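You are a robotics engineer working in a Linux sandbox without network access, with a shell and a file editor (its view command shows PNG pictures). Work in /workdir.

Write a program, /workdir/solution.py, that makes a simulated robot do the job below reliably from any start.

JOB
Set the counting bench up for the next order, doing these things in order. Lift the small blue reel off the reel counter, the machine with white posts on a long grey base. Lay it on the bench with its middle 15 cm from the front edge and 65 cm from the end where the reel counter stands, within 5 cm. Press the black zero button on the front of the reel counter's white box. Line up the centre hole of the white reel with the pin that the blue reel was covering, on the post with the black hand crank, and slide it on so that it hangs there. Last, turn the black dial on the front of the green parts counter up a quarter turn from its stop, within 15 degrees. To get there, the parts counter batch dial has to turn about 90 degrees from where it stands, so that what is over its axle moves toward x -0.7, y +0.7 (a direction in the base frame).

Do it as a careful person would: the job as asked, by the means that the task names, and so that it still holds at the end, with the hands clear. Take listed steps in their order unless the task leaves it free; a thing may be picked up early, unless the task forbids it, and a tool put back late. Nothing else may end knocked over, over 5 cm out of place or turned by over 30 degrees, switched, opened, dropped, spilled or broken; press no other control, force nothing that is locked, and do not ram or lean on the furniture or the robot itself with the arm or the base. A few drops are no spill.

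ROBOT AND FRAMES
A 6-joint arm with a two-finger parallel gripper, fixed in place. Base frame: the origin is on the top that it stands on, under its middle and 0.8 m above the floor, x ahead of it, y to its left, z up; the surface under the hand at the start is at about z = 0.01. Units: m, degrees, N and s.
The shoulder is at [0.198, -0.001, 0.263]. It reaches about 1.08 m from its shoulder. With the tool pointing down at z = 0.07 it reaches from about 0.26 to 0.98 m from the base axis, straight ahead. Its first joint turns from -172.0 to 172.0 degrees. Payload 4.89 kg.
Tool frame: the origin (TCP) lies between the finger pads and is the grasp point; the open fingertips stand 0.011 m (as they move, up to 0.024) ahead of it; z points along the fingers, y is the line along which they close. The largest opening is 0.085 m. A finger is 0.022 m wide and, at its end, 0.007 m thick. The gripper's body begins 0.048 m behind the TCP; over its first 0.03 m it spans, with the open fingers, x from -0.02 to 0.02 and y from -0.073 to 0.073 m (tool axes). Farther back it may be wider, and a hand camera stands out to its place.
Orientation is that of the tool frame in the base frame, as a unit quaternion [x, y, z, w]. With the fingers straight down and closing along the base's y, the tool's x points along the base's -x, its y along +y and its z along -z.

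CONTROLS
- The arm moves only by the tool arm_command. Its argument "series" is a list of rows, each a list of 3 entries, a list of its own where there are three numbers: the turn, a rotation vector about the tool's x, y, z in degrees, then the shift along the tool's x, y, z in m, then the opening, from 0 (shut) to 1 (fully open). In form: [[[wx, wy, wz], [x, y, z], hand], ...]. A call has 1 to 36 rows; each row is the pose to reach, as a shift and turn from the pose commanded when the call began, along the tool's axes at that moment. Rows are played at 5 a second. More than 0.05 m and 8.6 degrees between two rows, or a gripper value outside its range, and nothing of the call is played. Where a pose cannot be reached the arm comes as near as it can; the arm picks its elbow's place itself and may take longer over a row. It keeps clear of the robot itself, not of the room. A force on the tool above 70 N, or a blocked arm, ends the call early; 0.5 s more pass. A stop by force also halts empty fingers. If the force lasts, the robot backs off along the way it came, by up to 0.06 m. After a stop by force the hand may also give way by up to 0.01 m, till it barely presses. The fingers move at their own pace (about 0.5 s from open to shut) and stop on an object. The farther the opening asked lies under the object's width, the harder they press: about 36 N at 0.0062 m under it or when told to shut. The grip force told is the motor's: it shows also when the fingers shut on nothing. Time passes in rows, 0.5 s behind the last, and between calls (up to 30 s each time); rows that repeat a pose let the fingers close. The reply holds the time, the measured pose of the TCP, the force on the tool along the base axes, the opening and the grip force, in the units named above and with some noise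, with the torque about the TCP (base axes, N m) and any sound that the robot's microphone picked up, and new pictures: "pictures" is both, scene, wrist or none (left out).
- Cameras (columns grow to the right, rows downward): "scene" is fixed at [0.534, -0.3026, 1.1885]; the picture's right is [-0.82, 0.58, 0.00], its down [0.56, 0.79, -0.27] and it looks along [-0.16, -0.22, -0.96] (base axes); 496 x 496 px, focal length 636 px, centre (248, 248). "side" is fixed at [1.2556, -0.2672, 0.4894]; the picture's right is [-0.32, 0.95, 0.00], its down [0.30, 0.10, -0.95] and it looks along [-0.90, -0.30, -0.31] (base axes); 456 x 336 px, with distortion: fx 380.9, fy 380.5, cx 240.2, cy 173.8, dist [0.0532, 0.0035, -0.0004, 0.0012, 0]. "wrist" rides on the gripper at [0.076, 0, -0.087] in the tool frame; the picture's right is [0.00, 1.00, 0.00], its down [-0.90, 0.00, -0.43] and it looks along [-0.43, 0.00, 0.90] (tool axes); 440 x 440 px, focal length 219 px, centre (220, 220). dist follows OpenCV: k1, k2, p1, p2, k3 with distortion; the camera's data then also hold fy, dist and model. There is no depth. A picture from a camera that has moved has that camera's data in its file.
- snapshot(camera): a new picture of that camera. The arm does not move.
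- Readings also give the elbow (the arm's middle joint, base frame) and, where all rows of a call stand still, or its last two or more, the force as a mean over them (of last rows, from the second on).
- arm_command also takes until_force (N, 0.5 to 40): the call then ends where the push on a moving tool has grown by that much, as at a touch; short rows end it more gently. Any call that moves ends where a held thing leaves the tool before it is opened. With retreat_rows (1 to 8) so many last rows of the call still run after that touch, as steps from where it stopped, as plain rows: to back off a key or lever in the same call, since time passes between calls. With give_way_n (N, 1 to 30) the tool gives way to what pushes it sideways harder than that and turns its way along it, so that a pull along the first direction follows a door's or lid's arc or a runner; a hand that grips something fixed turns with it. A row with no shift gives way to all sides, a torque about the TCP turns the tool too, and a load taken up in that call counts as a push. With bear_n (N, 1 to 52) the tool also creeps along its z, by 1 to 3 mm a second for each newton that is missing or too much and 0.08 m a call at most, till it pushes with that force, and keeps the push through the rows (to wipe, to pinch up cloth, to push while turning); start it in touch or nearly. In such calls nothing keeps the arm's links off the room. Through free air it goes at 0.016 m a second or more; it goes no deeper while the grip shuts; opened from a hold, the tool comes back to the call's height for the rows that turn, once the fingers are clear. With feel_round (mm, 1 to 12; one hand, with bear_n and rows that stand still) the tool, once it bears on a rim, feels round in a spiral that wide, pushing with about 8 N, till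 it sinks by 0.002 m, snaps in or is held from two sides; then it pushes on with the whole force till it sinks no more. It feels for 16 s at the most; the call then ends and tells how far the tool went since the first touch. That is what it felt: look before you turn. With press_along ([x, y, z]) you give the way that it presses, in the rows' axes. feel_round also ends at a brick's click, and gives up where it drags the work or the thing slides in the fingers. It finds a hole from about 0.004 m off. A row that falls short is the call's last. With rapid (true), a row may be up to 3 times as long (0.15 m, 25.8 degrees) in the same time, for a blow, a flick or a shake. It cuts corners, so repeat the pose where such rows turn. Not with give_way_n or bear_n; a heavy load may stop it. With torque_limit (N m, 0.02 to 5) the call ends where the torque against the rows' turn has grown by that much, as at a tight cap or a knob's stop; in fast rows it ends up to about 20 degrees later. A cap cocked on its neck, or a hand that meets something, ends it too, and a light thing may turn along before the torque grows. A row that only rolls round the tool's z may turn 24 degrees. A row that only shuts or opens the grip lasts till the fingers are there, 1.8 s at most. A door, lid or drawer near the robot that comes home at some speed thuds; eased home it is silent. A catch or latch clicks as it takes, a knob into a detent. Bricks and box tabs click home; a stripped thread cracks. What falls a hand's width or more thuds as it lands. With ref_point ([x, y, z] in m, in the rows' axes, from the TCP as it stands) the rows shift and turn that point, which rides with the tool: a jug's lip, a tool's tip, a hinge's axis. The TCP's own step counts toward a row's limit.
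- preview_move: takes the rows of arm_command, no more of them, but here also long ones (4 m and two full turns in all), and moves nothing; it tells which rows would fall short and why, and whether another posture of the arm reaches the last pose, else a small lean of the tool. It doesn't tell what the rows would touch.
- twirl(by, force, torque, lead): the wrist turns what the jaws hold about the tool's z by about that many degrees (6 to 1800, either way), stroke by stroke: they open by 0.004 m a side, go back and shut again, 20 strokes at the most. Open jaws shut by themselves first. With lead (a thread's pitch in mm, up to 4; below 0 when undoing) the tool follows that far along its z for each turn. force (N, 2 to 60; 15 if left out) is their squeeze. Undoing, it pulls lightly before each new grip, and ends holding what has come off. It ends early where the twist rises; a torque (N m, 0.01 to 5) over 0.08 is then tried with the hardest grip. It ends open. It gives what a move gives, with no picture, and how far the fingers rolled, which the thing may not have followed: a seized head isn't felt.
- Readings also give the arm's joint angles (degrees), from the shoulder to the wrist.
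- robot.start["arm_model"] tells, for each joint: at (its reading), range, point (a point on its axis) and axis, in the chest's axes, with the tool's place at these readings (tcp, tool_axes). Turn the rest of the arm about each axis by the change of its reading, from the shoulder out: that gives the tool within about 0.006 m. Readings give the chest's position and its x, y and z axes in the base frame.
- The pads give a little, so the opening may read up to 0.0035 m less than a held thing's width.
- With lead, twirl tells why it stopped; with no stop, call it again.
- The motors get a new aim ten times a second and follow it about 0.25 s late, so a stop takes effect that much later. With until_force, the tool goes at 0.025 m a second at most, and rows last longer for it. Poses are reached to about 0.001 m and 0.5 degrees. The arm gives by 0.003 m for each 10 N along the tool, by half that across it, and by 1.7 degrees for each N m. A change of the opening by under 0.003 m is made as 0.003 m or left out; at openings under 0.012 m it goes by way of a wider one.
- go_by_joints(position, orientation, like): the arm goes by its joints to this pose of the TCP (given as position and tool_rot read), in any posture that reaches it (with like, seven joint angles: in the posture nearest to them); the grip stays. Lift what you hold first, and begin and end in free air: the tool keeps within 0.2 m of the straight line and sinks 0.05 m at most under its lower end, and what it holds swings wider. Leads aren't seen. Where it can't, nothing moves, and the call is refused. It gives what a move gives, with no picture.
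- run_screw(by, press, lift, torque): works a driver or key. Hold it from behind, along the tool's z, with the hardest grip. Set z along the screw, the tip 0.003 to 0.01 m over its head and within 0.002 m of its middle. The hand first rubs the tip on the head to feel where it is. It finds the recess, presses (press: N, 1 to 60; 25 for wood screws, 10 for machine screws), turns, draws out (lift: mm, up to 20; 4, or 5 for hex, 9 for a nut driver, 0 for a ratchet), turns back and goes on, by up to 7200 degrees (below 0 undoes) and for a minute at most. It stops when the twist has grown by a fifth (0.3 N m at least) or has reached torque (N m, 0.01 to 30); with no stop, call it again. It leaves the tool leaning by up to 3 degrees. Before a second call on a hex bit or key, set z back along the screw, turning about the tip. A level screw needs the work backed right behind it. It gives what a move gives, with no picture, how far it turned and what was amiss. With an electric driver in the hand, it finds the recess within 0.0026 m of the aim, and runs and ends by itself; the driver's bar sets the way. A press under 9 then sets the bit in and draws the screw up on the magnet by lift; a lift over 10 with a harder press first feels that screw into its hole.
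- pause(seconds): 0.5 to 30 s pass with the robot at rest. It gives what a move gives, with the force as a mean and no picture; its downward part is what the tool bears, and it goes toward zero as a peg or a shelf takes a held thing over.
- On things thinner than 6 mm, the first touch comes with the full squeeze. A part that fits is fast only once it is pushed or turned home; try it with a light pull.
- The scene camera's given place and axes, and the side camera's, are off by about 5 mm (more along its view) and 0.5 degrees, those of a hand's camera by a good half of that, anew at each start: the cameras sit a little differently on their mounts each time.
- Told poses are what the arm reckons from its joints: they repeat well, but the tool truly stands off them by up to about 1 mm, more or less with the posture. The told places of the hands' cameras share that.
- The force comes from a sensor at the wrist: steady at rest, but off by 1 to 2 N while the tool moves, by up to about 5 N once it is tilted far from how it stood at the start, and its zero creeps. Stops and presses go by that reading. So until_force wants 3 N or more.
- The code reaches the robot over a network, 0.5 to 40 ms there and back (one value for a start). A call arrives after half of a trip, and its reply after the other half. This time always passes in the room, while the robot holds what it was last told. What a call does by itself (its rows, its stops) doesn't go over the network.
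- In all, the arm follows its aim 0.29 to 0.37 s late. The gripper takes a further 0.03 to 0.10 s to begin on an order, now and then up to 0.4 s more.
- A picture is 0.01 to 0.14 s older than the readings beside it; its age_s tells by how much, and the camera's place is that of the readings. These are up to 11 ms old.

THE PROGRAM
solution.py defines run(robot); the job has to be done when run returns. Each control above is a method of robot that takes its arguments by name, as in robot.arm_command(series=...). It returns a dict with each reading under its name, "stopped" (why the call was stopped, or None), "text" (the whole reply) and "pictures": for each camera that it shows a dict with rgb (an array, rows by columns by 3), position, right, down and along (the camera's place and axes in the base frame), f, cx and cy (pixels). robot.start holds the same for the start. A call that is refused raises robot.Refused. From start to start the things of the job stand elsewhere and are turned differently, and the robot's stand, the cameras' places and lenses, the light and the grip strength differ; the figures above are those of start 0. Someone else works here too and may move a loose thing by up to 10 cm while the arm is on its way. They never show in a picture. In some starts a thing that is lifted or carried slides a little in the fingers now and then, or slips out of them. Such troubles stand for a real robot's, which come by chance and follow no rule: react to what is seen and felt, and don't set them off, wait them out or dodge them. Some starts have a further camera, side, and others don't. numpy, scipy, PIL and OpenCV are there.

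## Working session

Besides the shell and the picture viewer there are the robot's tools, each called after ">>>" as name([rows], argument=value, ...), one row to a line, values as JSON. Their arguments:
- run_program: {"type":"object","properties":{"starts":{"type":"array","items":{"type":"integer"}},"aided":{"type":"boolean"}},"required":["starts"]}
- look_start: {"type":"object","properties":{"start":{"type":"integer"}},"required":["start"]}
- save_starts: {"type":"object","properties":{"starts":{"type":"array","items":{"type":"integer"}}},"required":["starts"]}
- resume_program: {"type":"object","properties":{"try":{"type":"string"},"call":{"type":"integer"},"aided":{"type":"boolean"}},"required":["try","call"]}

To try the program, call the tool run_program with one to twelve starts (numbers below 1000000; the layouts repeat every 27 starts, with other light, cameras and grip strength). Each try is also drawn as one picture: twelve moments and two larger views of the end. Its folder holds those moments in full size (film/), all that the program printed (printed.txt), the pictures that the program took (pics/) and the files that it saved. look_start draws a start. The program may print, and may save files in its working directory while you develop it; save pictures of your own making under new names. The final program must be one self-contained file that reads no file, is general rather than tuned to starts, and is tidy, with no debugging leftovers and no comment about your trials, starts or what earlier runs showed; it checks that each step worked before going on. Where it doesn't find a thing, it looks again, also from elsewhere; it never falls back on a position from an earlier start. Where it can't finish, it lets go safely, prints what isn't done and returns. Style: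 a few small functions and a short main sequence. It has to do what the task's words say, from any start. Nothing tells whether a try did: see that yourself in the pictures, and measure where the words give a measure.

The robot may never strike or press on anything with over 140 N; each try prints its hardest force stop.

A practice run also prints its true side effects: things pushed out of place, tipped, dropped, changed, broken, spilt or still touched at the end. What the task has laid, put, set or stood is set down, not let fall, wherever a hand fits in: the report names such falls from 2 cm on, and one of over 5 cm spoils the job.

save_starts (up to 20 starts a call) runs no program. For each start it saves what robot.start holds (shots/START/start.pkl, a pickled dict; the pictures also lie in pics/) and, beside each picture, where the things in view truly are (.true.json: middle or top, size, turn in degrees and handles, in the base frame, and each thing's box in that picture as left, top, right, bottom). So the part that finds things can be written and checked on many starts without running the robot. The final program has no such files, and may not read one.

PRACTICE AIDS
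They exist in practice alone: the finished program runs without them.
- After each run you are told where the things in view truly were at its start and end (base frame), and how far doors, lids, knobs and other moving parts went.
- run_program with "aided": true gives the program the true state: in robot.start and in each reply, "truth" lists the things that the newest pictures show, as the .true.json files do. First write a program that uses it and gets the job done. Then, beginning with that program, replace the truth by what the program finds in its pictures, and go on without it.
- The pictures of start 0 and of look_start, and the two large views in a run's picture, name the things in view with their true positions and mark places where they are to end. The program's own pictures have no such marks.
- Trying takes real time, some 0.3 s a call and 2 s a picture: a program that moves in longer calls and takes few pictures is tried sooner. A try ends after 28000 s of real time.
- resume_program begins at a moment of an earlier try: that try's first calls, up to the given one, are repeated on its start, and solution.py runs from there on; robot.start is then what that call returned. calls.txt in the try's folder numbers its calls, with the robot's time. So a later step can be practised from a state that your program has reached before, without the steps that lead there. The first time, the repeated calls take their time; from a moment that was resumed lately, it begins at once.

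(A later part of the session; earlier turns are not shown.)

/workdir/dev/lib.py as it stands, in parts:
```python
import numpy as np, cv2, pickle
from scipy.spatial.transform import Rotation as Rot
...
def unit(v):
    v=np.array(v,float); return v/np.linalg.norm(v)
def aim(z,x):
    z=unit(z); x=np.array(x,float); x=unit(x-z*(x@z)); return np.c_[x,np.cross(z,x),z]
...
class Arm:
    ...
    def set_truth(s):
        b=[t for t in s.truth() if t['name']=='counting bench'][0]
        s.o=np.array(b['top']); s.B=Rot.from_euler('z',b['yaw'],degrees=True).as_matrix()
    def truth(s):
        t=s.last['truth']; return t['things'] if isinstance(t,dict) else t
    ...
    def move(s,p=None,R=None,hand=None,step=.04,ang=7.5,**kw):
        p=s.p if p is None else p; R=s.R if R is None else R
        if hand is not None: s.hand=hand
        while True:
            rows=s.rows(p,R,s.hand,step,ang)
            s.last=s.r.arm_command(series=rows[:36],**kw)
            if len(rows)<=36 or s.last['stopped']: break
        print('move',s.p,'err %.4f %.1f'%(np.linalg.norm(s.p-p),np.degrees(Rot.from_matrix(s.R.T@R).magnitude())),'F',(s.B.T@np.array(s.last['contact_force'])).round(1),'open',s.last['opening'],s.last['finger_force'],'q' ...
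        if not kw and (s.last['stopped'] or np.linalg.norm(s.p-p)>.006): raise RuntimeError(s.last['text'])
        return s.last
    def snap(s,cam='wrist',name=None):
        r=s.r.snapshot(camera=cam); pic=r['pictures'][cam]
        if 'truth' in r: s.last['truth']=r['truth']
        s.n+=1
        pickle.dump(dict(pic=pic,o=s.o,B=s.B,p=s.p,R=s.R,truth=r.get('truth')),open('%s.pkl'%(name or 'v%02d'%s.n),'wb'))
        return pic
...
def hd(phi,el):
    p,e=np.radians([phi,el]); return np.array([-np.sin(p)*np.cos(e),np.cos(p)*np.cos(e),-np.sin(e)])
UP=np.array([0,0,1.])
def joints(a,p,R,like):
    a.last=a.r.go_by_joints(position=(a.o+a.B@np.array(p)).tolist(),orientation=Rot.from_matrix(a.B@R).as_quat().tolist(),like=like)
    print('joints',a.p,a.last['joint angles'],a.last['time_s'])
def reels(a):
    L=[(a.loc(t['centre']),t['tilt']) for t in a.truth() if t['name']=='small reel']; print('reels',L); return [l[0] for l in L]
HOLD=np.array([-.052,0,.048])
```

>>> run_program(starts=[1,3,8,0], aided=true)

```text
start 1: the program ran to its end; ended at 10 s after 81 calls; force stops 0; side effects: none; picture: runs/012_start1/film.png
truly, at the start (base frame, m): small reel middle [0.269, -0.65, 0.244], turned -45.0 degrees; counting bench top [0.071, -0.283, 0.0], turned 135.0 degrees; reel counter zero button middle [0.444, -0.786, 0.07], slid to -0.0 (shut 0.0, open 0.004); small reel middle [0.562, -0.592, 0.009], turned 127.0 degrees; reel counter take-up spindle pin top [0.266, -0.654, 0.225], turned 135.0 degrees; parts counter batch dial middle [0.061, -0.356, 0.065], turned to -0.0 degrees (shut 0.0, open 140.0); parts counter start button middle [0.106, -0.46, 0.128], slid to -0.0 (shut 0.0, open 0.004)
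truly, at the end (base frame, m): small reel middle [0.269, -0.65, 0.244], turned -45.0 degrees; counting bench top [0.071, -0.283, 0.0], turned 135.0 degrees; reel counter zero button middle [0.444, -0.786, 0.07], slid to -0.0 (shut 0.0, open 0.004); small reel middle [0.562, -0.592, 0.009], turned 127.0 degrees; reel counter take-up spindle pin top [0.266, -0.654, 0.225], turned 135.0 degrees; parts counter batch dial middle [0.061, -0.356, 0.065], turned to -0.0 degrees (shut 0.0, open 140.0); parts counter start button middle [0.106, -0.46, 0.128], slid to -0.0 (shut 0.0, open 0.004); parts counter power switch middle [0.016, -0.309, 0.065], turned to -25.0 degrees (shut -25.0, open 25.0); reel counter crank middle [0.222, -0.585, 0.087], turned to -0.0 degrees (shut 0.0, open 360.0)
truly, parts that move: reel counter zero button slides from 0 (shut) to 4 (open) mm: -0 at the start, -0 to -0 on the way, -0 at the end; parts counter batch dial turns from 0 (shut) to 140 (open) degrees: -0 at the start, -0 to -0 on the way, -0 at the end; parts counter start button slides from 0 (shut) to 4 (open) mm: -0 at the start, -0 to -0 on the way, -0 at the end; reel counter crank turns from 0 (shut) to 360 (open) degrees: -0 at the start, -0 to -0 on the way, -0 at the end; parts counter power switch turns from -25 (shut) to 25 (open) degrees: -25 at the start, -25 to -25 on the way, -25 at the end
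joints [-0.3004 -0.2004  0.4501] [-59.3, -0.2, 0.0, 89.6, 89.5, 90.2, -14.5] 2.0
joints [-0.3497 -0.1999  0.3498] [-64.2, 7.5, 0.0, 96.5, -32.8, -76.6, -13.7] 6.3
move [-0.0757 -0.0569  0.1768] err 0.0009 0.2 F [-1.1  1.1 -0.6] open 0.0424 0.1 q -60 27 0 119 -36 -143 67 
every row is in reach
25  -50:ok -45:ok -40:ok -30:ok -20:ok   0:ok  10:ok  15:BD  20:BD  25:BD  30:BD
30  -50:ok -45:ok -40:ok -30:ok -20:ok   0:ok  10:ok  15:ok  20:ok  25:ok  30:BD
35  -50:ok -45:ok -40:ok -30:ok -20:ok   0:ok  10:ok  15:ok  20:ok  25:ok  30:BD
40  -50:ok -45:ok -40:ok -30:ok -20:ok   0:ok  10:ok  15:ok  20:ok  25:ok  30:BD
45  -50:ok -45:ok -40:ok -30:ok -20:ok   0:ok  10:ok  15:ok  20:ok  25:BD  30:BD
50  -50:ok -45:ok -40:ok -30:ok -20:ok   0:ok  10:ok  15:ok  20:BD  25:BD  30:BD
55  -50:ok -45:ok -40:ok -30:ok -20:ok   0:ok  10:ok  15:ok  20:BD  25:BD  30:BD

start 3: the program ran to its end; ended at 10 s after 81 calls; force stops 0; side effects: none; picture: runs/012_start3/film.png
truly, at the start (base frame, m): small reel middle [0.305, -0.685, 0.244], turned -45.0 degrees; counting bench top [0.106, -0.318, 0.0], turned 135.0 degrees; reel counter zero button middle [0.48, -0.822, 0.07], slid to -0.0 (shut 0.0, open 0.004); small reel middle [0.622, -0.635, 0.009], turned 103.0 degrees; reel counter take-up spindle pin top [0.301, -0.689, 0.225], turned 135.0 degrees; parts counter batch dial middle [0.096, -0.391, 0.065], turned to -0.0 degrees (shut 0.0, open 140.0)
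truly, at the end (base frame, m): small reel middle [0.305, -0.685, 0.244], turned -45.0 degrees; counting bench top [0.106, -0.318, 0.0], turned 135.0 degrees; reel counter zero button middle [0.48, -0.822, 0.07], slid to -0.0 (shut 0.0, open 0.004); small reel middle [0.622, -0.635, 0.009], turned 103.0 degrees; reel counter take-up spindle pin top [0.301, -0.689, 0.225], turned 135.0 degrees; parts counter batch dial middle [0.096, -0.391, 0.065], turned to -0.0 degrees (shut 0.0, open 140.0); parts counter start button middle [0.142, -0.495, 0.128], slid to -0.0 (shut 0.0, open 0.004); parts counter power switch middle [0.052, -0.344, 0.065], turned to -25.0 degrees (shut -25.0, open 25.0); reel counter crank middle [0.257, -0.62, 0.087], turned to -0.0 degrees (shut 0.0, open 360.0)
truly, parts that move: reel counter zero button slides from 0 (shut) to 4 (open) mm: -0 at the start, -0 to -0 on the way, -0 at the end; parts counter batch dial turns from 0 (shut) to 140 (open) degrees: -0 at the start, -0 to -0 on the way, -0 at the end; reel counter crank turns from 0 (shut) to 360 (open) degrees: -0 at the start, -0 to -0 on the way, -0 at the end; parts counter start button slides from 0 (shut) to 4 (open) mm: -0 at the start, -0 to -0 on the way, -0 at the end; parts counter power switch turns from -25 (shut) to 25 (open) degrees: -25 at the start, -25 to -25 on the way, -25 at the end
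joints [-0.3    -0.2     0.4495] [-58.2, 6.6, 0.0, 82.4, 89.0, 89.9, -13.3] 1.7
joints [-0.3499 -0.2003  0.3501] [-61.9, 14.4, 0.0, 88.0, -34.0, -78.1, -12.2] 5.9
move [-0.0755 -0.0569  0.1765] err 0.0010 0.5 F [ 1.   0.3 -0.1] open 0.0422 0.0 q -58 32 0 110 -42 -143 70 
every row is in reach
25  -50:ok -45:ok -40:ok -30:ok -20:ok   0:ok  10:ok  15:ok  20:ok  25:ok  30:ok
30  -50:ok -45:ok -40:ok -30:ok -20:ok   0:ok  10:ok  15:ok  20:ok  25:ok  30:ok
35  -50:ok -45:ok -40:ok -30:ok -20:ok   0:ok  10:ok  15:ok  20:ok  25:ok  30:ok
40  -50:ok -45:ok -40:ok -30:ok -20:ok   0:ok  10:ok  15:ok  20:ok  25:ok  30:ok
45  -50:ok -45:ok -40:ok -30:ok -20:ok   0:ok  10:ok  15:ok  20:ok  25:ok  30:ok
50  -50:ok -45:ok -40:ok -30:ok -20:ok   0:ok  10:ok  15:ok  20:ok  25:ok  30:ok
55  -50:ok -45:ok -40:ok -30:ok -20:ok   0:ok  10:ok  15:ok  20:ok  25:ok  30:ok

start 8: the program ran to its end; ended at 10 s after 81 calls; force stops 0; side effects: none; picture: runs/012_start8/film.png
truly, at the start (base frame, m): small reel middle [0.7, -0.219, 0.244], turned 0.0 degrees; counting bench top [0.3, -0.1, 0.0], turned 180.0 degrees; reel counter zero button middle [0.92, -0.192, 0.07], slid to -0.0 (shut 0.0, open 0.004); small reel middle [0.862, 0.001, 0.009], turned 77.0 degrees; reel counter take-up spindle pin top [0.7, -0.225, 0.225], turned 180.0 degrees; parts counter batch dial middle [0.345, -0.159, 0.065], turned to -0.0 degrees (shut 0.0, open 140.0); parts counter power switch middle [0.28, -0.157, 0.065], turned to -25.0 degrees (shut -25.0, open 25.0)
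truly, at the end (base frame, m): small reel middle [0.7, -0.219, 0.244], turned 0.0 degrees; counting bench top [0.3, -0.1, 0.0], turned 180.0 degrees; reel counter zero button middle [0.92, -0.192, 0.07], slid to -0.0 (shut 0.0, open 0.004); small reel middle [0.862, 0.001, 0.009], turned 77.0 degrees; reel counter take-up spindle pin top [0.7, -0.225, 0.225], turned 180.0 degrees; parts counter batch dial middle [0.345, -0.159, 0.065], turned to -0.0 degrees (shut 0.0, open 140.0); parts counter start button middle [0.45, -0.2, 0.128], slid to -0.0 (shut 0.0, open 0.004); parts counter power switch middle [0.28, -0.157, 0.065], turned to -25.0 degrees (shut -25.0, open 25.0); reel counter crank middle [0.62, -0.207, 0.087], turned to -0.0 degrees (shut 0.0, open 360.0); reel counter take-up spindle middle [0.7, -0.255, 0.22], turned to -0.0 degrees (shut 0.0, open 360.0)
truly, parts that move: reel counter zero button slides from 0 (shut) to 4 (open) mm: -0 at the start, -0 to -0 on the way, -0 at the end; parts counter batch dial turns from 0 (shut) to 140 (open) degrees: -0 at the start, -0 to -0 on the way, -0 at the end; parts counter power switch turns from -25 (shut) to 25 (open) degrees: -25 at the start, -25 to -25 on the way, -25 at the end; reel counter take-up spindle turns from 0 (shut) to 360 (open) degrees: -0 at the start, -0 to -0 on the way, -0 at the end; reel counter crank turns from 0 (shut) to 360 (open) degrees: -0 at the start, -0 to -0 on the way, -0 at the end; parts counter start button slides from 0 (shut) to 4 (open) mm: -0 at the start, -0 to -0 on the way, -0 at the end
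joints [-0.3002 -0.2003  0.4496] [-3.6, 5.5, 0.0, 83.6, 89.0, 90.0, -3.5] 1.8
joints [-0.3499 -0.1999  0.3494] [-4.7, 13.2, 0.0, 89.5, -32.3, -86.6, -3.3] 6.1
move [-0.0738 -0.0572  0.1795] err 0.0026 0.3 F [ 0.2 -1.5 -0.2] open 0.0428 0.1 q 1 35 0 111 -56 -140 92 
every row is in reach
25  -50:ok -45:ok -40:ok -30:ok -20:ok   0:ok  10:ok  15:ok  20:ok  25:ok  30:ok
30  -50:ok -45:ok -40:ok -30:ok -20:ok   0:ok  10:ok  15:ok  20:ok  25:ok  30:ok
35  -50:ok -45:ok -40:ok -30:ok -20:ok   0:ok  10:ok  15:ok  20:ok  25:ok  30:ok
40  -50:ok -45:ok -40:ok -30:ok -20:ok   0:ok  10:ok  15:ok  20:ok  25:ok  30:ok
45  -50:ok -45:ok -40:ok -30:ok -20:ok   0:ok  10:ok  15:ok  20:ok  25:ok  30:ok
50  -50:ok -45:ok -40:ok -30:ok -20:ok   0:ok  10:ok  15:ok  20:ok  25:ok  30:ok
55  -50:ok -45:ok -40:ok -30:ok -20:ok   0:ok  10:ok  15:ok  20:ok  25:ok  30:BD

start 0: the program ran to its end; ended at 10 s after 81 calls; force stops 0; side effects: none; picture: runs/012_start0/film.png
truly, at the start (base frame, m): small reel middle [0.34, -0.65, 0.244], turned -45.0 degrees; counting bench top [0.141, -0.283, 0.0], turned 135.0 degrees; reel counter zero button middle [0.515, -0.786, 0.07], slid to -0.0 (shut 0.0, open 0.004); small reel middle [0.668, -0.592, 0.009], turned 153.0 degrees; reel counter take-up spindle pin top [0.336, -0.654, 0.225], turned 135.0 degrees; parts counter batch dial middle [0.132, -0.356, 0.065], turned to -0.0 degrees (shut 0.0, open 140.0); reel counter take-up spindle middle [0.315, -0.675, 0.22], turned to -0.0 degrees (shut 0.0, open 360.0); parts counter start button middle [0.177, -0.46, 0.128], slid to -0.0 (shut 0.0, open 0.004); reel counter crank middle [0.292, -0.585, 0.087], turned to -0.0 degrees (shut 0.0, open 360.0)
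truly, at the end (base frame, m): small reel middle [0.34, -0.65, 0.244], turned -45.0 degrees; counting bench top [0.141, -0.283, 0.0], turned 135.0 degrees; reel counter zero button middle [0.515, -0.786, 0.07], slid to -0.0 (shut 0.0, open 0.004); small reel middle [0.668, -0.592, 0.009], turned 153.0 degrees; reel counter take-up spindle pin top [0.336, -0.654, 0.225], turned 135.0 degrees; parts counter batch dial middle [0.132, -0.356, 0.065], turned to -0.0 degrees (shut 0.0, open 140.0); parts counter start button middle [0.177, -0.46, 0.128], slid to -0.0 (shut 0.0, open 0.004); parts counter power switch middle [0.087, -0.309, 0.065], turned to -25.0 degrees (shut -25.0, open 25.0); reel counter crank middle [0.292, -0.585, 0.087], turned to -0.0 degrees (shut 0.0, open 360.0); reel counter take-up spindle middle [0.315, -0.675, 0.22], turned to -0.0 degrees (shut 0.0, open 360.0)
truly, parts that move: reel counter zero button slides from 0 (shut) to 4 (open) mm: -0 at the start, -0 to -0 on the way, -0 at the end; parts counter batch dial turns from 0 (shut) to 140 (open) degrees: -0 at the start, -0 to -0 on the way, -0 at the end; reel counter take-up spindle turns from 0 (shut) to 360 (open) degrees: -0 at the start, -0 to -0 on the way, -0 at the end; parts counter start button slides from 0 (shut) to 4 (open) mm: -0 at the start, -0 to -0 on the way, -0 at the end; reel counter crank turns from 0 (shut) to 360 (open) degrees: -0 at the start, -0 to -0 on the way, -0 at the end; parts counter power switch turns from -25 (shut) to 25 (open) degrees: -25 at the start, -25 to -25 on the way, -25 at the end
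joints [-0.3001 -0.2001  0.4498] [-52.9, 7.2, 0.0, 81.7, 88.7, 90.0, -8.1] 2.5
joints [-0.3498 -0.1995  0.3498] [-55.3, 14.6, 0.0, 87.7, -33.2, -82.7, -7.1] 6.8
move [-0.0757 -0.0561  0.1783] err 0.0018 0.5 F [0.4 1.3 0.1] open 0.0424 0.1 q -50 34 0 109 -50 -142 82 
every row is in reach
25  -50:ok -45:ok -40:ok -30:ok -20:ok   0:ok  10:ok  15:ok  20:ok  25:ok  30:ok
30  -50:ok -45:ok -40:ok -30:ok -20:ok   0:ok  10:ok  15:ok  20:ok  25:ok  30:ok
35  -50:ok -45:ok -40:ok -30:ok -20:ok   0:ok  10:ok  15:ok  20:ok  25:ok  30:ok
40  -50:ok -45:ok -40:ok -30:ok -20:ok   0:ok  10:ok  15:ok  20:ok  25:ok  30:ok
45  -50:ok -45:ok -40:ok -30:ok -20:ok   0:ok  10:ok  15:ok  20:ok  25:ok  30:ok
50  -50:ok -45:ok -40:ok -30:ok -20:ok   0:ok  10:ok  15:ok  20:ok  25:ok  30:ok
55  -50:ok -45:ok -40:ok -30:ok -20:ok   0:ok  10:ok  15:ok  20:ok  25:ok  30:ok
```

```bash
cd /workdir; python3 - <<'E'
s=open('dev/lib.py').read()
s=s.replace("import numpy as np, cv2, pickle","import numpy as np, cv2, pickle, builtins\nLOG=open('log.txt','w')\ndef print(*a): builtins.print(*a,file=LOG,flush=True)")
s=s.replace("rows=s.rows(p,R,s.hand,step,ang)\n","rows=s.rows(p,R,s.hand,step,ang)\n            if not kw: rows+=rows[-1:]\n")
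s=s.replace("truth=r.get('truth'))","truth=r.get('truth'),opening=r.get('opening',s.last['opening']))")
open('dev/lib.py','w').write(s)
E
cat > dev/e9.py <<'E'
def dpose(ang,tilt=35,depth=.043):
    d=np.array([np.sin(np.radians(ang)),0,np.cos(np.radians(ang))]); z=np.array([0,1,0])*np.cos(np.radians(tilt))-d*np.sin(np.radians(tilt))
    return np.array([-.045,depth,.065])-z*.016,aim(z,d)
def white(a): return min(reels(a),key=lambda c:c[0])
def held(a):
    c=min(reels(a),key=lambda c:np.linalg.norm(c-a.p)); h=a.R.T@(c-a.p); print('HELD',h,a.last['opening']); 
    if a.last['opening']<.01: raise RuntimeError('slipped')
    return h
def drag(a,get,to,name):
    R=aim(hd(75,45),UP); tip=R@[-.011,0,.024]
    for k in range(3):
        c=get()
        a.move(np.array([c[0]+.03,c[1],.09])-tip,R,hand=1); a.snap(name=name+'_pre%d'%k)
        if np.linalg.norm(get()-c)<.005: break
        print('MOVED')
    a.move(np.array([c[0],c[1],.03])-tip,hand=.3)
    a.move(np.array([c[0],c[1],.012])-tip,until_force=4)
    a.move(a.p+np.r_[np.array(to)-c[:2],0],step=.012,bear_n=10,press_along=(a.R.T@-UP).tolist())
    a.move(a.p+[0,0,.02],until_force=30)
    a.move(np.array([to[0]+.03,to[1],.09])-tip,hand=1); a.snap(name=name+'_post'); reels(a)
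def job(robot):
    a=Arm(robot); a.set_truth()
    joints(a,[-.3,-.15,.4],aim(hd(90,45),UP),[-50,15,0,90,-30,-80,0])
    a.move([-.33,-.13,.30],aim(hd(90,40),UP),hand=1); a.snap(name='over')
    a.move([-.27,-.16,.12],aim(hd(90,45),UP)); a.snap(name='near')
    a.move([-.27,-.1,.37]); a.move([-.33,.07,.37]); a.snap(name='blue1')
    a.move([-.31,-.01,.29],aim(hd(45,20),UP)); a.snap(name='blue2')
    t=np.radians(19); n=np.array([0,-np.sin(t),np.cos(t)]); c=max(reels(a),key=lambda c:c[2])
    z=hd(66,0); z=unit(z-n*(z@n)); R=aim(z,np.cross(n,z)); g=c-R@HOLD
    a.move(g-z*.08+n*.06,R,hand=.45)
    a.move(g-z*.07); a.snap(name='blue3')
    a.move(g,step=.02)
    a.move(hand=0); held(a)
    a.move(a.p+n*.025,step=.01); held(a)
    a.move(a.p+[0,-.19,0],step=.025); held(a)
    z=hd(66,0); R=aim(z,np.cross(UP,z)); g=np.array([-.35,-.262,.0085])-R@HOLD
    a.move(g+[0,0.08,.1],R,step=.025); a.snap(name='blue_held'); held(a)
    a.move(g+[0,0,.085],R,step=.025); held(a)
    a.move(g+[0,0,.015],step=.02); held(a)
    a.move(g+[0,0,-.005],until_force=3); held(a)
    a.move(hand=.45)
    a.move(a.p-z*.065,step=.02)
    a.move(a.p+[0,0,.1])
    drag(a,lambda:max(reels(a),key=lambda c:c[0]),[-.35,-.15],'bdrag')
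    R2=aim(hd(35,25),UP); tip=R2@[0,.007,.024]; b=np.array([-.62,.088,.07])
    a.move([-.37,-.02,.26],R2,hand=1); a.snap(name='hub1')
    a.move([-.36,.08,.28],aim(hd(80,40),UP)); a.snap(name='hub2')
    a.move([-.4,-.1,.26],R2,hand=0)
    a.move(b-tip+[0.05,-.13,.05],R2,hand=0); a.snap(name='btn1')
    a.move(b-tip+[0,-.05,0]); a.snap(name='btn2')
    a.move(b-tip+[0,-.015,0])
    a.move(b-tip+[0,.012,0],until_force=15); print([l for l in a.last['text'].split('\n') if 'heard' in l],a.last.get('heard'))
    a.move(b-tip+[0,-.03,0],until_force=30)
    a.move(b-tip+[0.05,-.15,.1])
    drag(a,lambda:white(a),[-.56,-.262],'wdrag')
    c=white(a); c[2]=.0085; g=c-R@HOLD
    a.move(g-z*.065+[0,0,.1],R,hand=.45)
    a.move(g-z*.065); a.snap(name='white_pre'); reels(a)
    a.move(g,step=.01,until_force=6)
    a.move(hand=0); held(a)
    a.move(a.p+[0,0,.085],step=.02); held(a)
    a.move(a.p+[0,.14,.02],step=.025); held(a)
    R=aim(hd(90,43),UP)
    a.move(np.array([-.45,-.1,.2])-R@HOLD,R,step=.02); a.snap(name='white_held1'); h=held(a)
    a.move(np.array([-.4,.0,.22])-R@h,step=.02); a.snap(name='white_held2'); h=held(a)
    a.move(np.array([-.4,.06,.22])-R@h,step=.02); held(a)
    a.move(a.p+[0,.1,0],step=.01,until_force=8,give_way_n=3); held(a)
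    a.move(a.p+[0,-.004,0],until_force=30)
    a.move(hand=.35)
    a.move(a.p+[0,0,.07],step=.02); a.move(a.p+[0.03,-.2,0],aim(hd(45,25),UP),hand=1); a.snap(name='hung'); reels(a)
    p,R=dpose(-20,40)
    a.move(p-R[:,2]*.12+[-.08,-.03,.1],R,hand=.5)
    a.move(p-R[:,2]*.10+[0,0,.01],R,hand=.5); a.snap(name='dial1')
    p,R=dpose(-40)
    a.move(p-R[:,2]*.05+[0,-.02,-.01],R); a.snap(name='dial2')
    a.move(p-R[:,2]*.03)
    a.move(p,step=.01,until_force=5)
    a.move(hand=0)
    p0,R0=a.p,a.R
    rows=[[Rot.from_matrix(R0.T@R).as_rotvec(degrees=True).tolist(),(R0.T@(p-p0)).tolist(),0] for p,R in map(dpose,range(-35,21,5))]
    a.last=robot.arm_command(series=rows); print(a.last['text'])
    a.move(hand=.5); a.move(a.p+[0,-.008,.008])
    p,R=dpose(-10); a.move(p-R[:,2]*.03,R); a.move(p-R[:,2]*.07+[0,-.01,-.01]); a.snap(name='dial3')
    print('DIAL',[t['now'] for t in a.truth() if 'batch dial' in t['name']])
def run(robot):
    try: job(robot)
    except RuntimeError as e: print(e); builtins.print(str(e)[-300:])
E
cat dev/lib.py dev/e9.py > solution.py
```

```text
(no output)
```

>>> run_program(starts=[1,8,12,3,24,17], aided=true)

```text
start 1: the program ran to its end; ended at 124 s after 86 calls; force stops 0; side effects: none; picture: runs/013_start1/film.png
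truly, at the start (base frame, m): small reel middle [0.269, -0.65, 0.244], turned -45.0 degrees; counting bench top [0.071, -0.283, 0.0], turned 135.0 degrees; reel counter zero button middle [0.444, -0.786, 0.07], slid to -0.0 (shut 0.0, open 0.004); small reel middle [0.562, -0.592, 0.009], turned 127.0 degrees; reel counter take-up spindle pin top [0.266, -0.654, 0.225], turned 135.0 degrees; parts counter batch dial middle [0.061, -0.356, 0.065], turned to -0.0 degrees (shut 0.0, open 140.0); parts counter start button middle [0.106, -0.46, 0.128], slid to -0.0 (shut 0.0, open 0.004)
truly, at the end (base frame, m): small reel middle [0.426, -0.423, 0.009], turned -46.0 degrees; counting bench top [0.071, -0.283, 0.0], turned 135.0 degrees; reel counter zero button middle [0.444, -0.786, 0.07], slid to -0.0 (shut 0.0, open 0.004); small reel middle [0.247, -0.671, 0.218], turned 135.0 degrees; reel counter take-up spindle pin top [0.266, -0.654, 0.225], turned 135.0 degrees; parts counter batch dial middle [0.061, -0.356, 0.065], turned to 89.5 degrees (shut 0.0, open 140.0); parts counter power switch middle [0.016, -0.309, 0.065], turned to -25.0 degrees (shut -25.0, open 25.0); parts counter start button middle [0.106, -0.46, 0.128], slid to -0.0 (shut 0.0, open 0.004); reel counter crank middle [0.222, -0.585, 0.087], turned to -0.1 degrees (shut 0.0, open 360.0); reel counter take-up spindle middle [0.244, -0.675, 0.22], turned to -0.1 degrees (shut 0.0, open 360.0); tape dispenser middle [-0.262, -0.163, 0.036], turned -135.0 degrees
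truly, parts that move: reel counter zero button slides from 0 (shut) to 4 (open) mm: -0 at the start, -0 to 4 on the way, -0 at the end; parts counter batch dial turns from 0 (shut) to 140 (open) degrees: -0 at the start, -0 to 89.5 on the way, 89.5 at the end; parts counter start button slides from 0 (shut) to 4 (open) mm: -0 at the start, -0 to -0 on the way, -0 at the end; reel counter crank turns from 0 (shut) to 360 (open) degrees: -0 at the start, -0.1 to -0 on the way, -0.1 at the end; parts counter power switch turns from -25 (shut) to 25 (open) degrees: -25 at the start, -25 to -25 on the way, -25 at the end; reel counter take-up spindle turns from 0 (shut) to 360 (open) degrees: -0 at the start, -0.1 to -0 on the way, -0.1 at the end; reel counter supply spindle turns from 0 (shut) to 360 (open) degrees: -0 at the start, -0 to -0 on the way, -0 at the end

start 8: the program ran to its end; ended at 40 s after 26 calls; force stops 0; side effects: none; picture: runs/013_start8/film.png
truly, at the start (base frame, m): small reel middle [0.7, -0.219, 0.244], turned 0.0 degrees; counting bench top [0.3, -0.1, 0.0], turned 180.0 degrees; reel counter zero button middle [0.92, -0.192, 0.07], slid to -0.0 (shut 0.0, open 0.004); small reel middle [0.862, 0.001, 0.009], turned 77.0 degrees; reel counter take-up spindle pin top [0.7, -0.225, 0.225], turned 180.0 degrees; parts counter batch dial middle [0.345, -0.159, 0.065], turned to -0.0 degrees (shut 0.0, open 140.0); parts counter power switch middle [0.28, -0.157, 0.065], turned to -25.0 degrees (shut -25.0, open 25.0)
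truly, at the end (base frame, m): small reel middle [0.65, 0.162, 0.009], turned -2.0 degrees; counting bench top [0.3, -0.1, 0.0], turned 180.0 degrees; reel counter zero button middle [0.92, -0.192, 0.07], slid to -0.0 (shut 0.0, open 0.004); small reel middle [0.862, 0.001, 0.009], turned 77.0 degrees; reel counter take-up spindle pin top [0.7, -0.225, 0.225], turned 180.0 degrees; parts counter batch dial middle [0.345, -0.159, 0.065], turned to -0.0 degrees (shut 0.0, open 140.0)
truly, parts that move: reel counter zero button slides from 0 (shut) to 4 (open) mm: -0 at the start, -0 to -0 on the way, -0 at the end; parts counter batch dial turns from 0 (shut) to 140 (open) degrees: -0 at the start, -0 to -0 on the way, -0 at the end; parts counter power switch turns from -25 (shut) to 25 (open) degrees: -25 at the start, -25 to -25 on the way, -25 at the end; reel counter take-up spindle turns from 0 (shut) to 360 (open) degrees: -0 at the start, -0 to -0 on the way, 0 at the end; parts counter start button slides from 0 (shut) to 4 (open) mm: -0 at the start, -0 to -0 on the way, -0 at the end; reel counter crank turns from 0 (shut) to 360 (open) degrees: -0 at the start, -0 to -0 on the way, 0 at the end
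0.166, 0.575]
joints allow a turn about the tool's z of: [0.0, -90.0]
chest position: [0.0001, -0.0001, 0.263]
chest axes: [[1.0, 0.0, 0.0], [0.0, 1.0, 0.0], [0.0, 0.0, 1.0]]
stops so far: 1
stopped in row 3: the arm was blocked (arm near the robot's body); the commanded pose is now the measured one

start 12: the program ran to its end; ended at 130 s after 86 calls; force stops 0; side effects: none; picture: runs/013_start12/film.png
truly, at the start (base frame, m): small reel middle [0.269, -0.65, 0.244], turned -45.0 degrees; counting bench top [0.071, -0.283, 0.0], turned 135.0 degrees; reel counter zero button middle [0.444, -0.786, 0.07], slid to -0.0 (shut 0.0, open 0.004); small reel middle [0.513, -0.677, 0.009], turned -15.0 degrees; reel counter take-up spindle pin top [0.266, -0.654, 0.225], turned 135.0 degrees; parts counter batch dial middle [0.061, -0.356, 0.065], turned to -0.0 degrees (shut 0.0, open 140.0); reel counter take-up spindle middle [0.244, -0.675, 0.22], turned to -0.0 degrees (shut 0.0, open 360.0); parts counter start button middle [0.106, -0.46, 0.128], slid to -0.0 (shut 0.0, open 0.004); reel counter crank middle [0.221, -0.585, 0.087], turned to -0.0 degrees (shut 0.0, open 360.0)
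truly, at the end (base frame, m): small reel middle [0.425, -0.423, 0.009], turned -46.0 degrees; counting bench top [0.071, -0.283, 0.0], turned 135.0 degrees; reel counter zero button middle [0.444, -0.786, 0.07], slid to -0.0 (shut 0.0, open 0.004); small reel middle [0.248, -0.672, 0.218], turned -45.0 degrees; reel counter take-up spindle pin top [0.266, -0.654, 0.225], turned 135.0 degrees; parts counter batch dial middle [0.061, -0.356, 0.065], turned to 89.9 degrees (shut 0.0, open 140.0); parts counter power switch middle [0.016, -0.309, 0.065], turned to -25.0 degrees (shut -25.0, open 25.0); parts counter start button middle [0.106, -0.46, 0.128], slid to -0.0 (shut 0.0, open 0.004); reel counter crank middle [0.221, -0.585, 0.087], turned to -0.0 degrees (shut 0.0, open 360.0); reel counter take-up spindle middle [0.244, -0.675, 0.22], turned to -0.0 degrees (shut 0.0, open 360.0); tape dispenser middle [-0.262, -0.163, 0.036], turned -135.0 degrees
truly, parts that move: reel counter zero button slides from 0 (shut) to 4 (open) mm: -0 at the start, -0 to 4 on the way, -0 at the end; parts counter batch dial turns from 0 (shut) to 140 (open) degrees: -0 at the start, -0 to 89.9 on the way, 89.9 at the end; reel counter take-up spindle turns from 0 (shut) to 360 (open) degrees: -0 at the start, -0 to -0 on the way, -0 at the end; parts counter start button slides from 0 (shut) to 4 (open) mm: -0 at the start, -0 to -0 on the way, -0 at the end; reel counter crank turns from 0 (shut) to 360 (open) degrees: -0 at the start, -0 to -0 on the way, -0 at the end; parts counter power switch turns from -25 (shut) to 25 (open) degrees: -25 at the start, -25 to -25 on the way, -25 at the end; reel counter supply spindle turns from 0 (shut) to 360 (open) degrees: -0 at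 the start, -0 to -0 on the way, -0 at the end

start 3: the program ran to its end; ended at 129 s after 86 calls; force stops 0; side effects: none; picture: runs/013_start3/film.png
truly, at the start (base frame, m): small reel middle [0.305, -0.685, 0.244], turned -45.0 degrees; counting bench top [0.106, -0.318, 0.0], turned 135.0 degrees; reel counter zero button middle [0.48, -0.822, 0.07], slid to -0.0 (shut 0.0, open 0.004); small reel middle [0.622, -0.635, 0.009], turned 103.0 degrees; reel counter take-up spindle pin top [0.301, -0.689, 0.225], turned 135.0 degrees; parts counter batch dial middle [0.096, -0.391, 0.065], turned to -0.0 degrees (shut 0.0, open 140.0)
truly, at the end (base frame, m): small reel middle [0.461, -0.458, 0.009], turned -46.0 degrees; counting bench top [0.106, -0.318, 0.0], turned 135.0 degrees; reel counter zero button middle [0.48, -0.822, 0.07], slid to -0.0 (shut 0.0, open 0.004); small reel middle [0.283, -0.707, 0.218], turned 135.0 degrees; reel counter take-up spindle pin top [0.301, -0.689, 0.225], turned 135.0 degrees; parts counter batch dial middle [0.096, -0.391, 0.065], turned to 89.5 degrees (shut 0.0, open 140.0); parts counter power switch middle [0.052, -0.344, 0.065], turned to -25.0 degrees (shut -25.0, open 25.0); parts counter start button middle [0.142, -0.495, 0.128], slid to -0.0 (shut 0.0, open 0.004); reel counter crank middle [0.257, -0.62, 0.087], turned to 0.0 degrees (shut 0.0, open 360.0); reel counter take-up spindle middle [0.28, -0.71, 0.22], turned to 0.0 degrees (shut 0.0, open 360.0); tape dispenser middle [-0.226, -0.198, 0.036], turned -135.0 degrees
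truly, parts that move: reel counter zero button slides from 0 (shut) to 4 (open) mm: -0 at the start, -0 to 4 on the way, -0 at the end; parts counter batch dial turns from 0 (shut) to 140 (open) degrees: -0 at the start, -0 to 89.5 on the way, 89.5 at the end; parts counter start button slides from 0 (shut) to 4 (open) mm: -0 at the start, -0 to -0 on the way, -0 at the end; reel counter crank turns from 0 (shut) to 360 (open) degrees: -0 at the start, -0 to -0 on the way, 0 at the end; parts counter power switch turns from -25 (shut) to 25 (open) degrees: -25 at the start, -25 to -25 on the way, -25 at the end; reel counter take-up spindle turns from 0 (shut) to 360 (open) degrees: -0 at the start, -0 to -0 on the way, 0 at the end; reel counter supply spindle turns from 0 (shut) to 360 (open) degrees: -0 at the start, -0 to -0 on the way, -0 at the end

start 24: the program ran to its end; ended at 128 s after 86 calls; force stops 0; side effects: none; picture: runs/013_start24/film.png
truly, at the start (base frame, m): small reel middle [0.305, -0.685, 0.244], turned -45.0 degrees; counting bench top [0.106, -0.318, 0.0], turned 135.0 degrees; reel counter zero button middle [0.48, -0.822, 0.07], slid to -0.0 (shut 0.0, open 0.004); small reel middle [0.537, -0.706, 0.009], turned -35.0 degrees; reel counter take-up spindle pin top [0.301, -0.689, 0.225], turned 135.0 degrees; parts counter batch dial middle [0.096, -0.391, 0.065], turned to -0.0 degrees (shut 0.0, open 140.0)
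truly, at the end (base frame, m): small reel middle [0.461, -0.459, 0.009], turned -46.0 degrees; counting bench top [0.106, -0.318, 0.0], turned 135.0 degrees; reel counter zero button middle [0.48, -0.822, 0.07], slid to -0.0 (shut 0.0, open 0.004); small reel middle [0.284, -0.706, 0.217], turned -45.0 degrees; reel counter take-up spindle pin top [0.301, -0.689, 0.225], turned 135.0 degrees; parts counter batch dial middle [0.096, -0.391, 0.065], turned to 89.6 degrees (shut 0.0, open 140.0); parts counter power switch middle [0.052, -0.344, 0.065], turned to -25.0 degrees (shut -25.0, open 25.0); parts counter start button middle [0.142, -0.495, 0.128], slid to -0.0 (shut 0.0, open 0.004); reel counter crank middle [0.257, -0.62, 0.087], turned to -0.0 degrees (shut 0.0, open 360.0); reel counter take-up spindle middle [0.28, -0.71, 0.22], turned to -0.0 degrees (shut 0.0, open 360.0); tape dispenser middle [-0.226, -0.198, 0.036], turned -135.0 degrees
truly, parts that move: reel counter zero button slides from 0 (shut) to 4 (open) mm: -0 at the start, -0 to 4 on the way, -0 at the end; parts counter batch dial turns from 0 (shut) to 140 (open) degrees: -0 at the start, -0 to 89.6 on the way, 89.6 at the end; parts counter start button slides from 0 (shut) to 4 (open) mm: -0 at the start, -0 to -0 on the way, -0 at the end; reel counter crank turns from 0 (shut) to 360 (open) degrees: -0 at the start, -0 to -0 on the way, -0 at the end; parts counter power switch turns from -25 (shut) to 25 (open) degrees: -25 at the start, -25 to -25 on the way, -25 at the end; reel counter take-up spindle turns from 0 (shut) to 360 (open) degrees: -0 at the start, -0 to -0 on the way, -0 at the end; reel counter supply spindle turns from 0 (shut) to 360 (open) degrees: -0 at the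 start, -0 to -0 on the way, -0 at the end

start 17: the program ran to its end; ended at 127 s after 86 calls; force stops 0; side effects: none; picture: runs/013_start17/film.png
truly, at the start (base frame, m): small reel middle [0.269, -0.65, 0.244], turned -45.0 degrees; counting bench top [0.071, -0.283, 0.0], turned 135.0 degrees; reel counter zero button middle [0.444, -0.786, 0.07], slid to -0.0 (shut 0.0, open 0.004); small reel middle [0.508, -0.666, 0.009], turned -135.0 degrees; reel counter take-up spindle pin top [0.266, -0.654, 0.225], turned 135.0 degrees; parts counter batch dial middle [0.061, -0.356, 0.065], turned to -0.0 degrees (shut 0.0, open 140.0); reel counter take-up spindle middle [0.244, -0.675, 0.22], turned to -0.0 degrees (shut 0.0, open 360.0); parts counter start button middle [0.106, -0.46, 0.128], slid to -0.0 (shut 0.0, open 0.004); reel counter crank middle [0.222, -0.585, 0.087], turned to -0.0 degrees (shut 0.0, open 360.0)
truly, at the end (base frame, m): small reel middle [0.426, -0.423, 0.009], turned -46.0 degrees; counting bench top [0.071, -0.283, 0.0], turned 135.0 degrees; reel counter zero button middle [0.444, -0.786, 0.07], slid to -0.0 (shut 0.0, open 0.004); small reel middle [0.248, -0.671, 0.218], turned 135.0 degrees; reel counter take-up spindle pin top [0.266, -0.654, 0.225], turned 135.0 degrees; parts counter batch dial middle [0.061, -0.356, 0.065], turned to 89.7 degrees (shut 0.0, open 140.0); parts counter power switch middle [0.016, -0.309, 0.065], turned to -25.0 degrees (shut -25.0, open 25.0); parts counter start button middle [0.106, -0.46, 0.128], slid to -0.0 (shut 0.0, open 0.004); reel counter crank middle [0.222, -0.585, 0.087], turned to 0.0 degrees (shut 0.0, open 360.0); reel counter take-up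 spindle middle [0.244, -0.675, 0.22], turned to 0.0 degrees (shut 0.0, open 360.0); tape dispenser middle [-0.262, -0.163, 0.036], turned -135.0 degrees
truly, parts that move: reel counter zero button slides from 0 (shut) to 4 (open) mm: -0 at the start, -0 to 3.8 on the way, -0 at the end; parts counter batch dial turns from 0 (shut) to 140 (open) degrees: -0 at the start, -0 to 89.7 on the way, 89.7 at the end; reel counter take-up spindle turns from 0 (shut) to 360 (open) degrees: -0 at the start, -0 to -0 on the way, 0 at the end; parts counter start button slides from 0 (shut) to 4 (open) mm: -0 at the start, -0 to -0 on the way, -0 at the end; reel counter crank turns from 0 (shut) to 360 (open) degrees: -0 at the start, -0 to -0 on the way, 0 at the end; parts counter power switch turns from -25 (shut) to 25 (open) degrees: -25 at the start, -25 to -25 on the way, -25 at the end; reel counter supply spindle turns from 0 (shut) to 360 (open) degrees: -0 at the start, -0 to -0 on the way, -0 at the end
```

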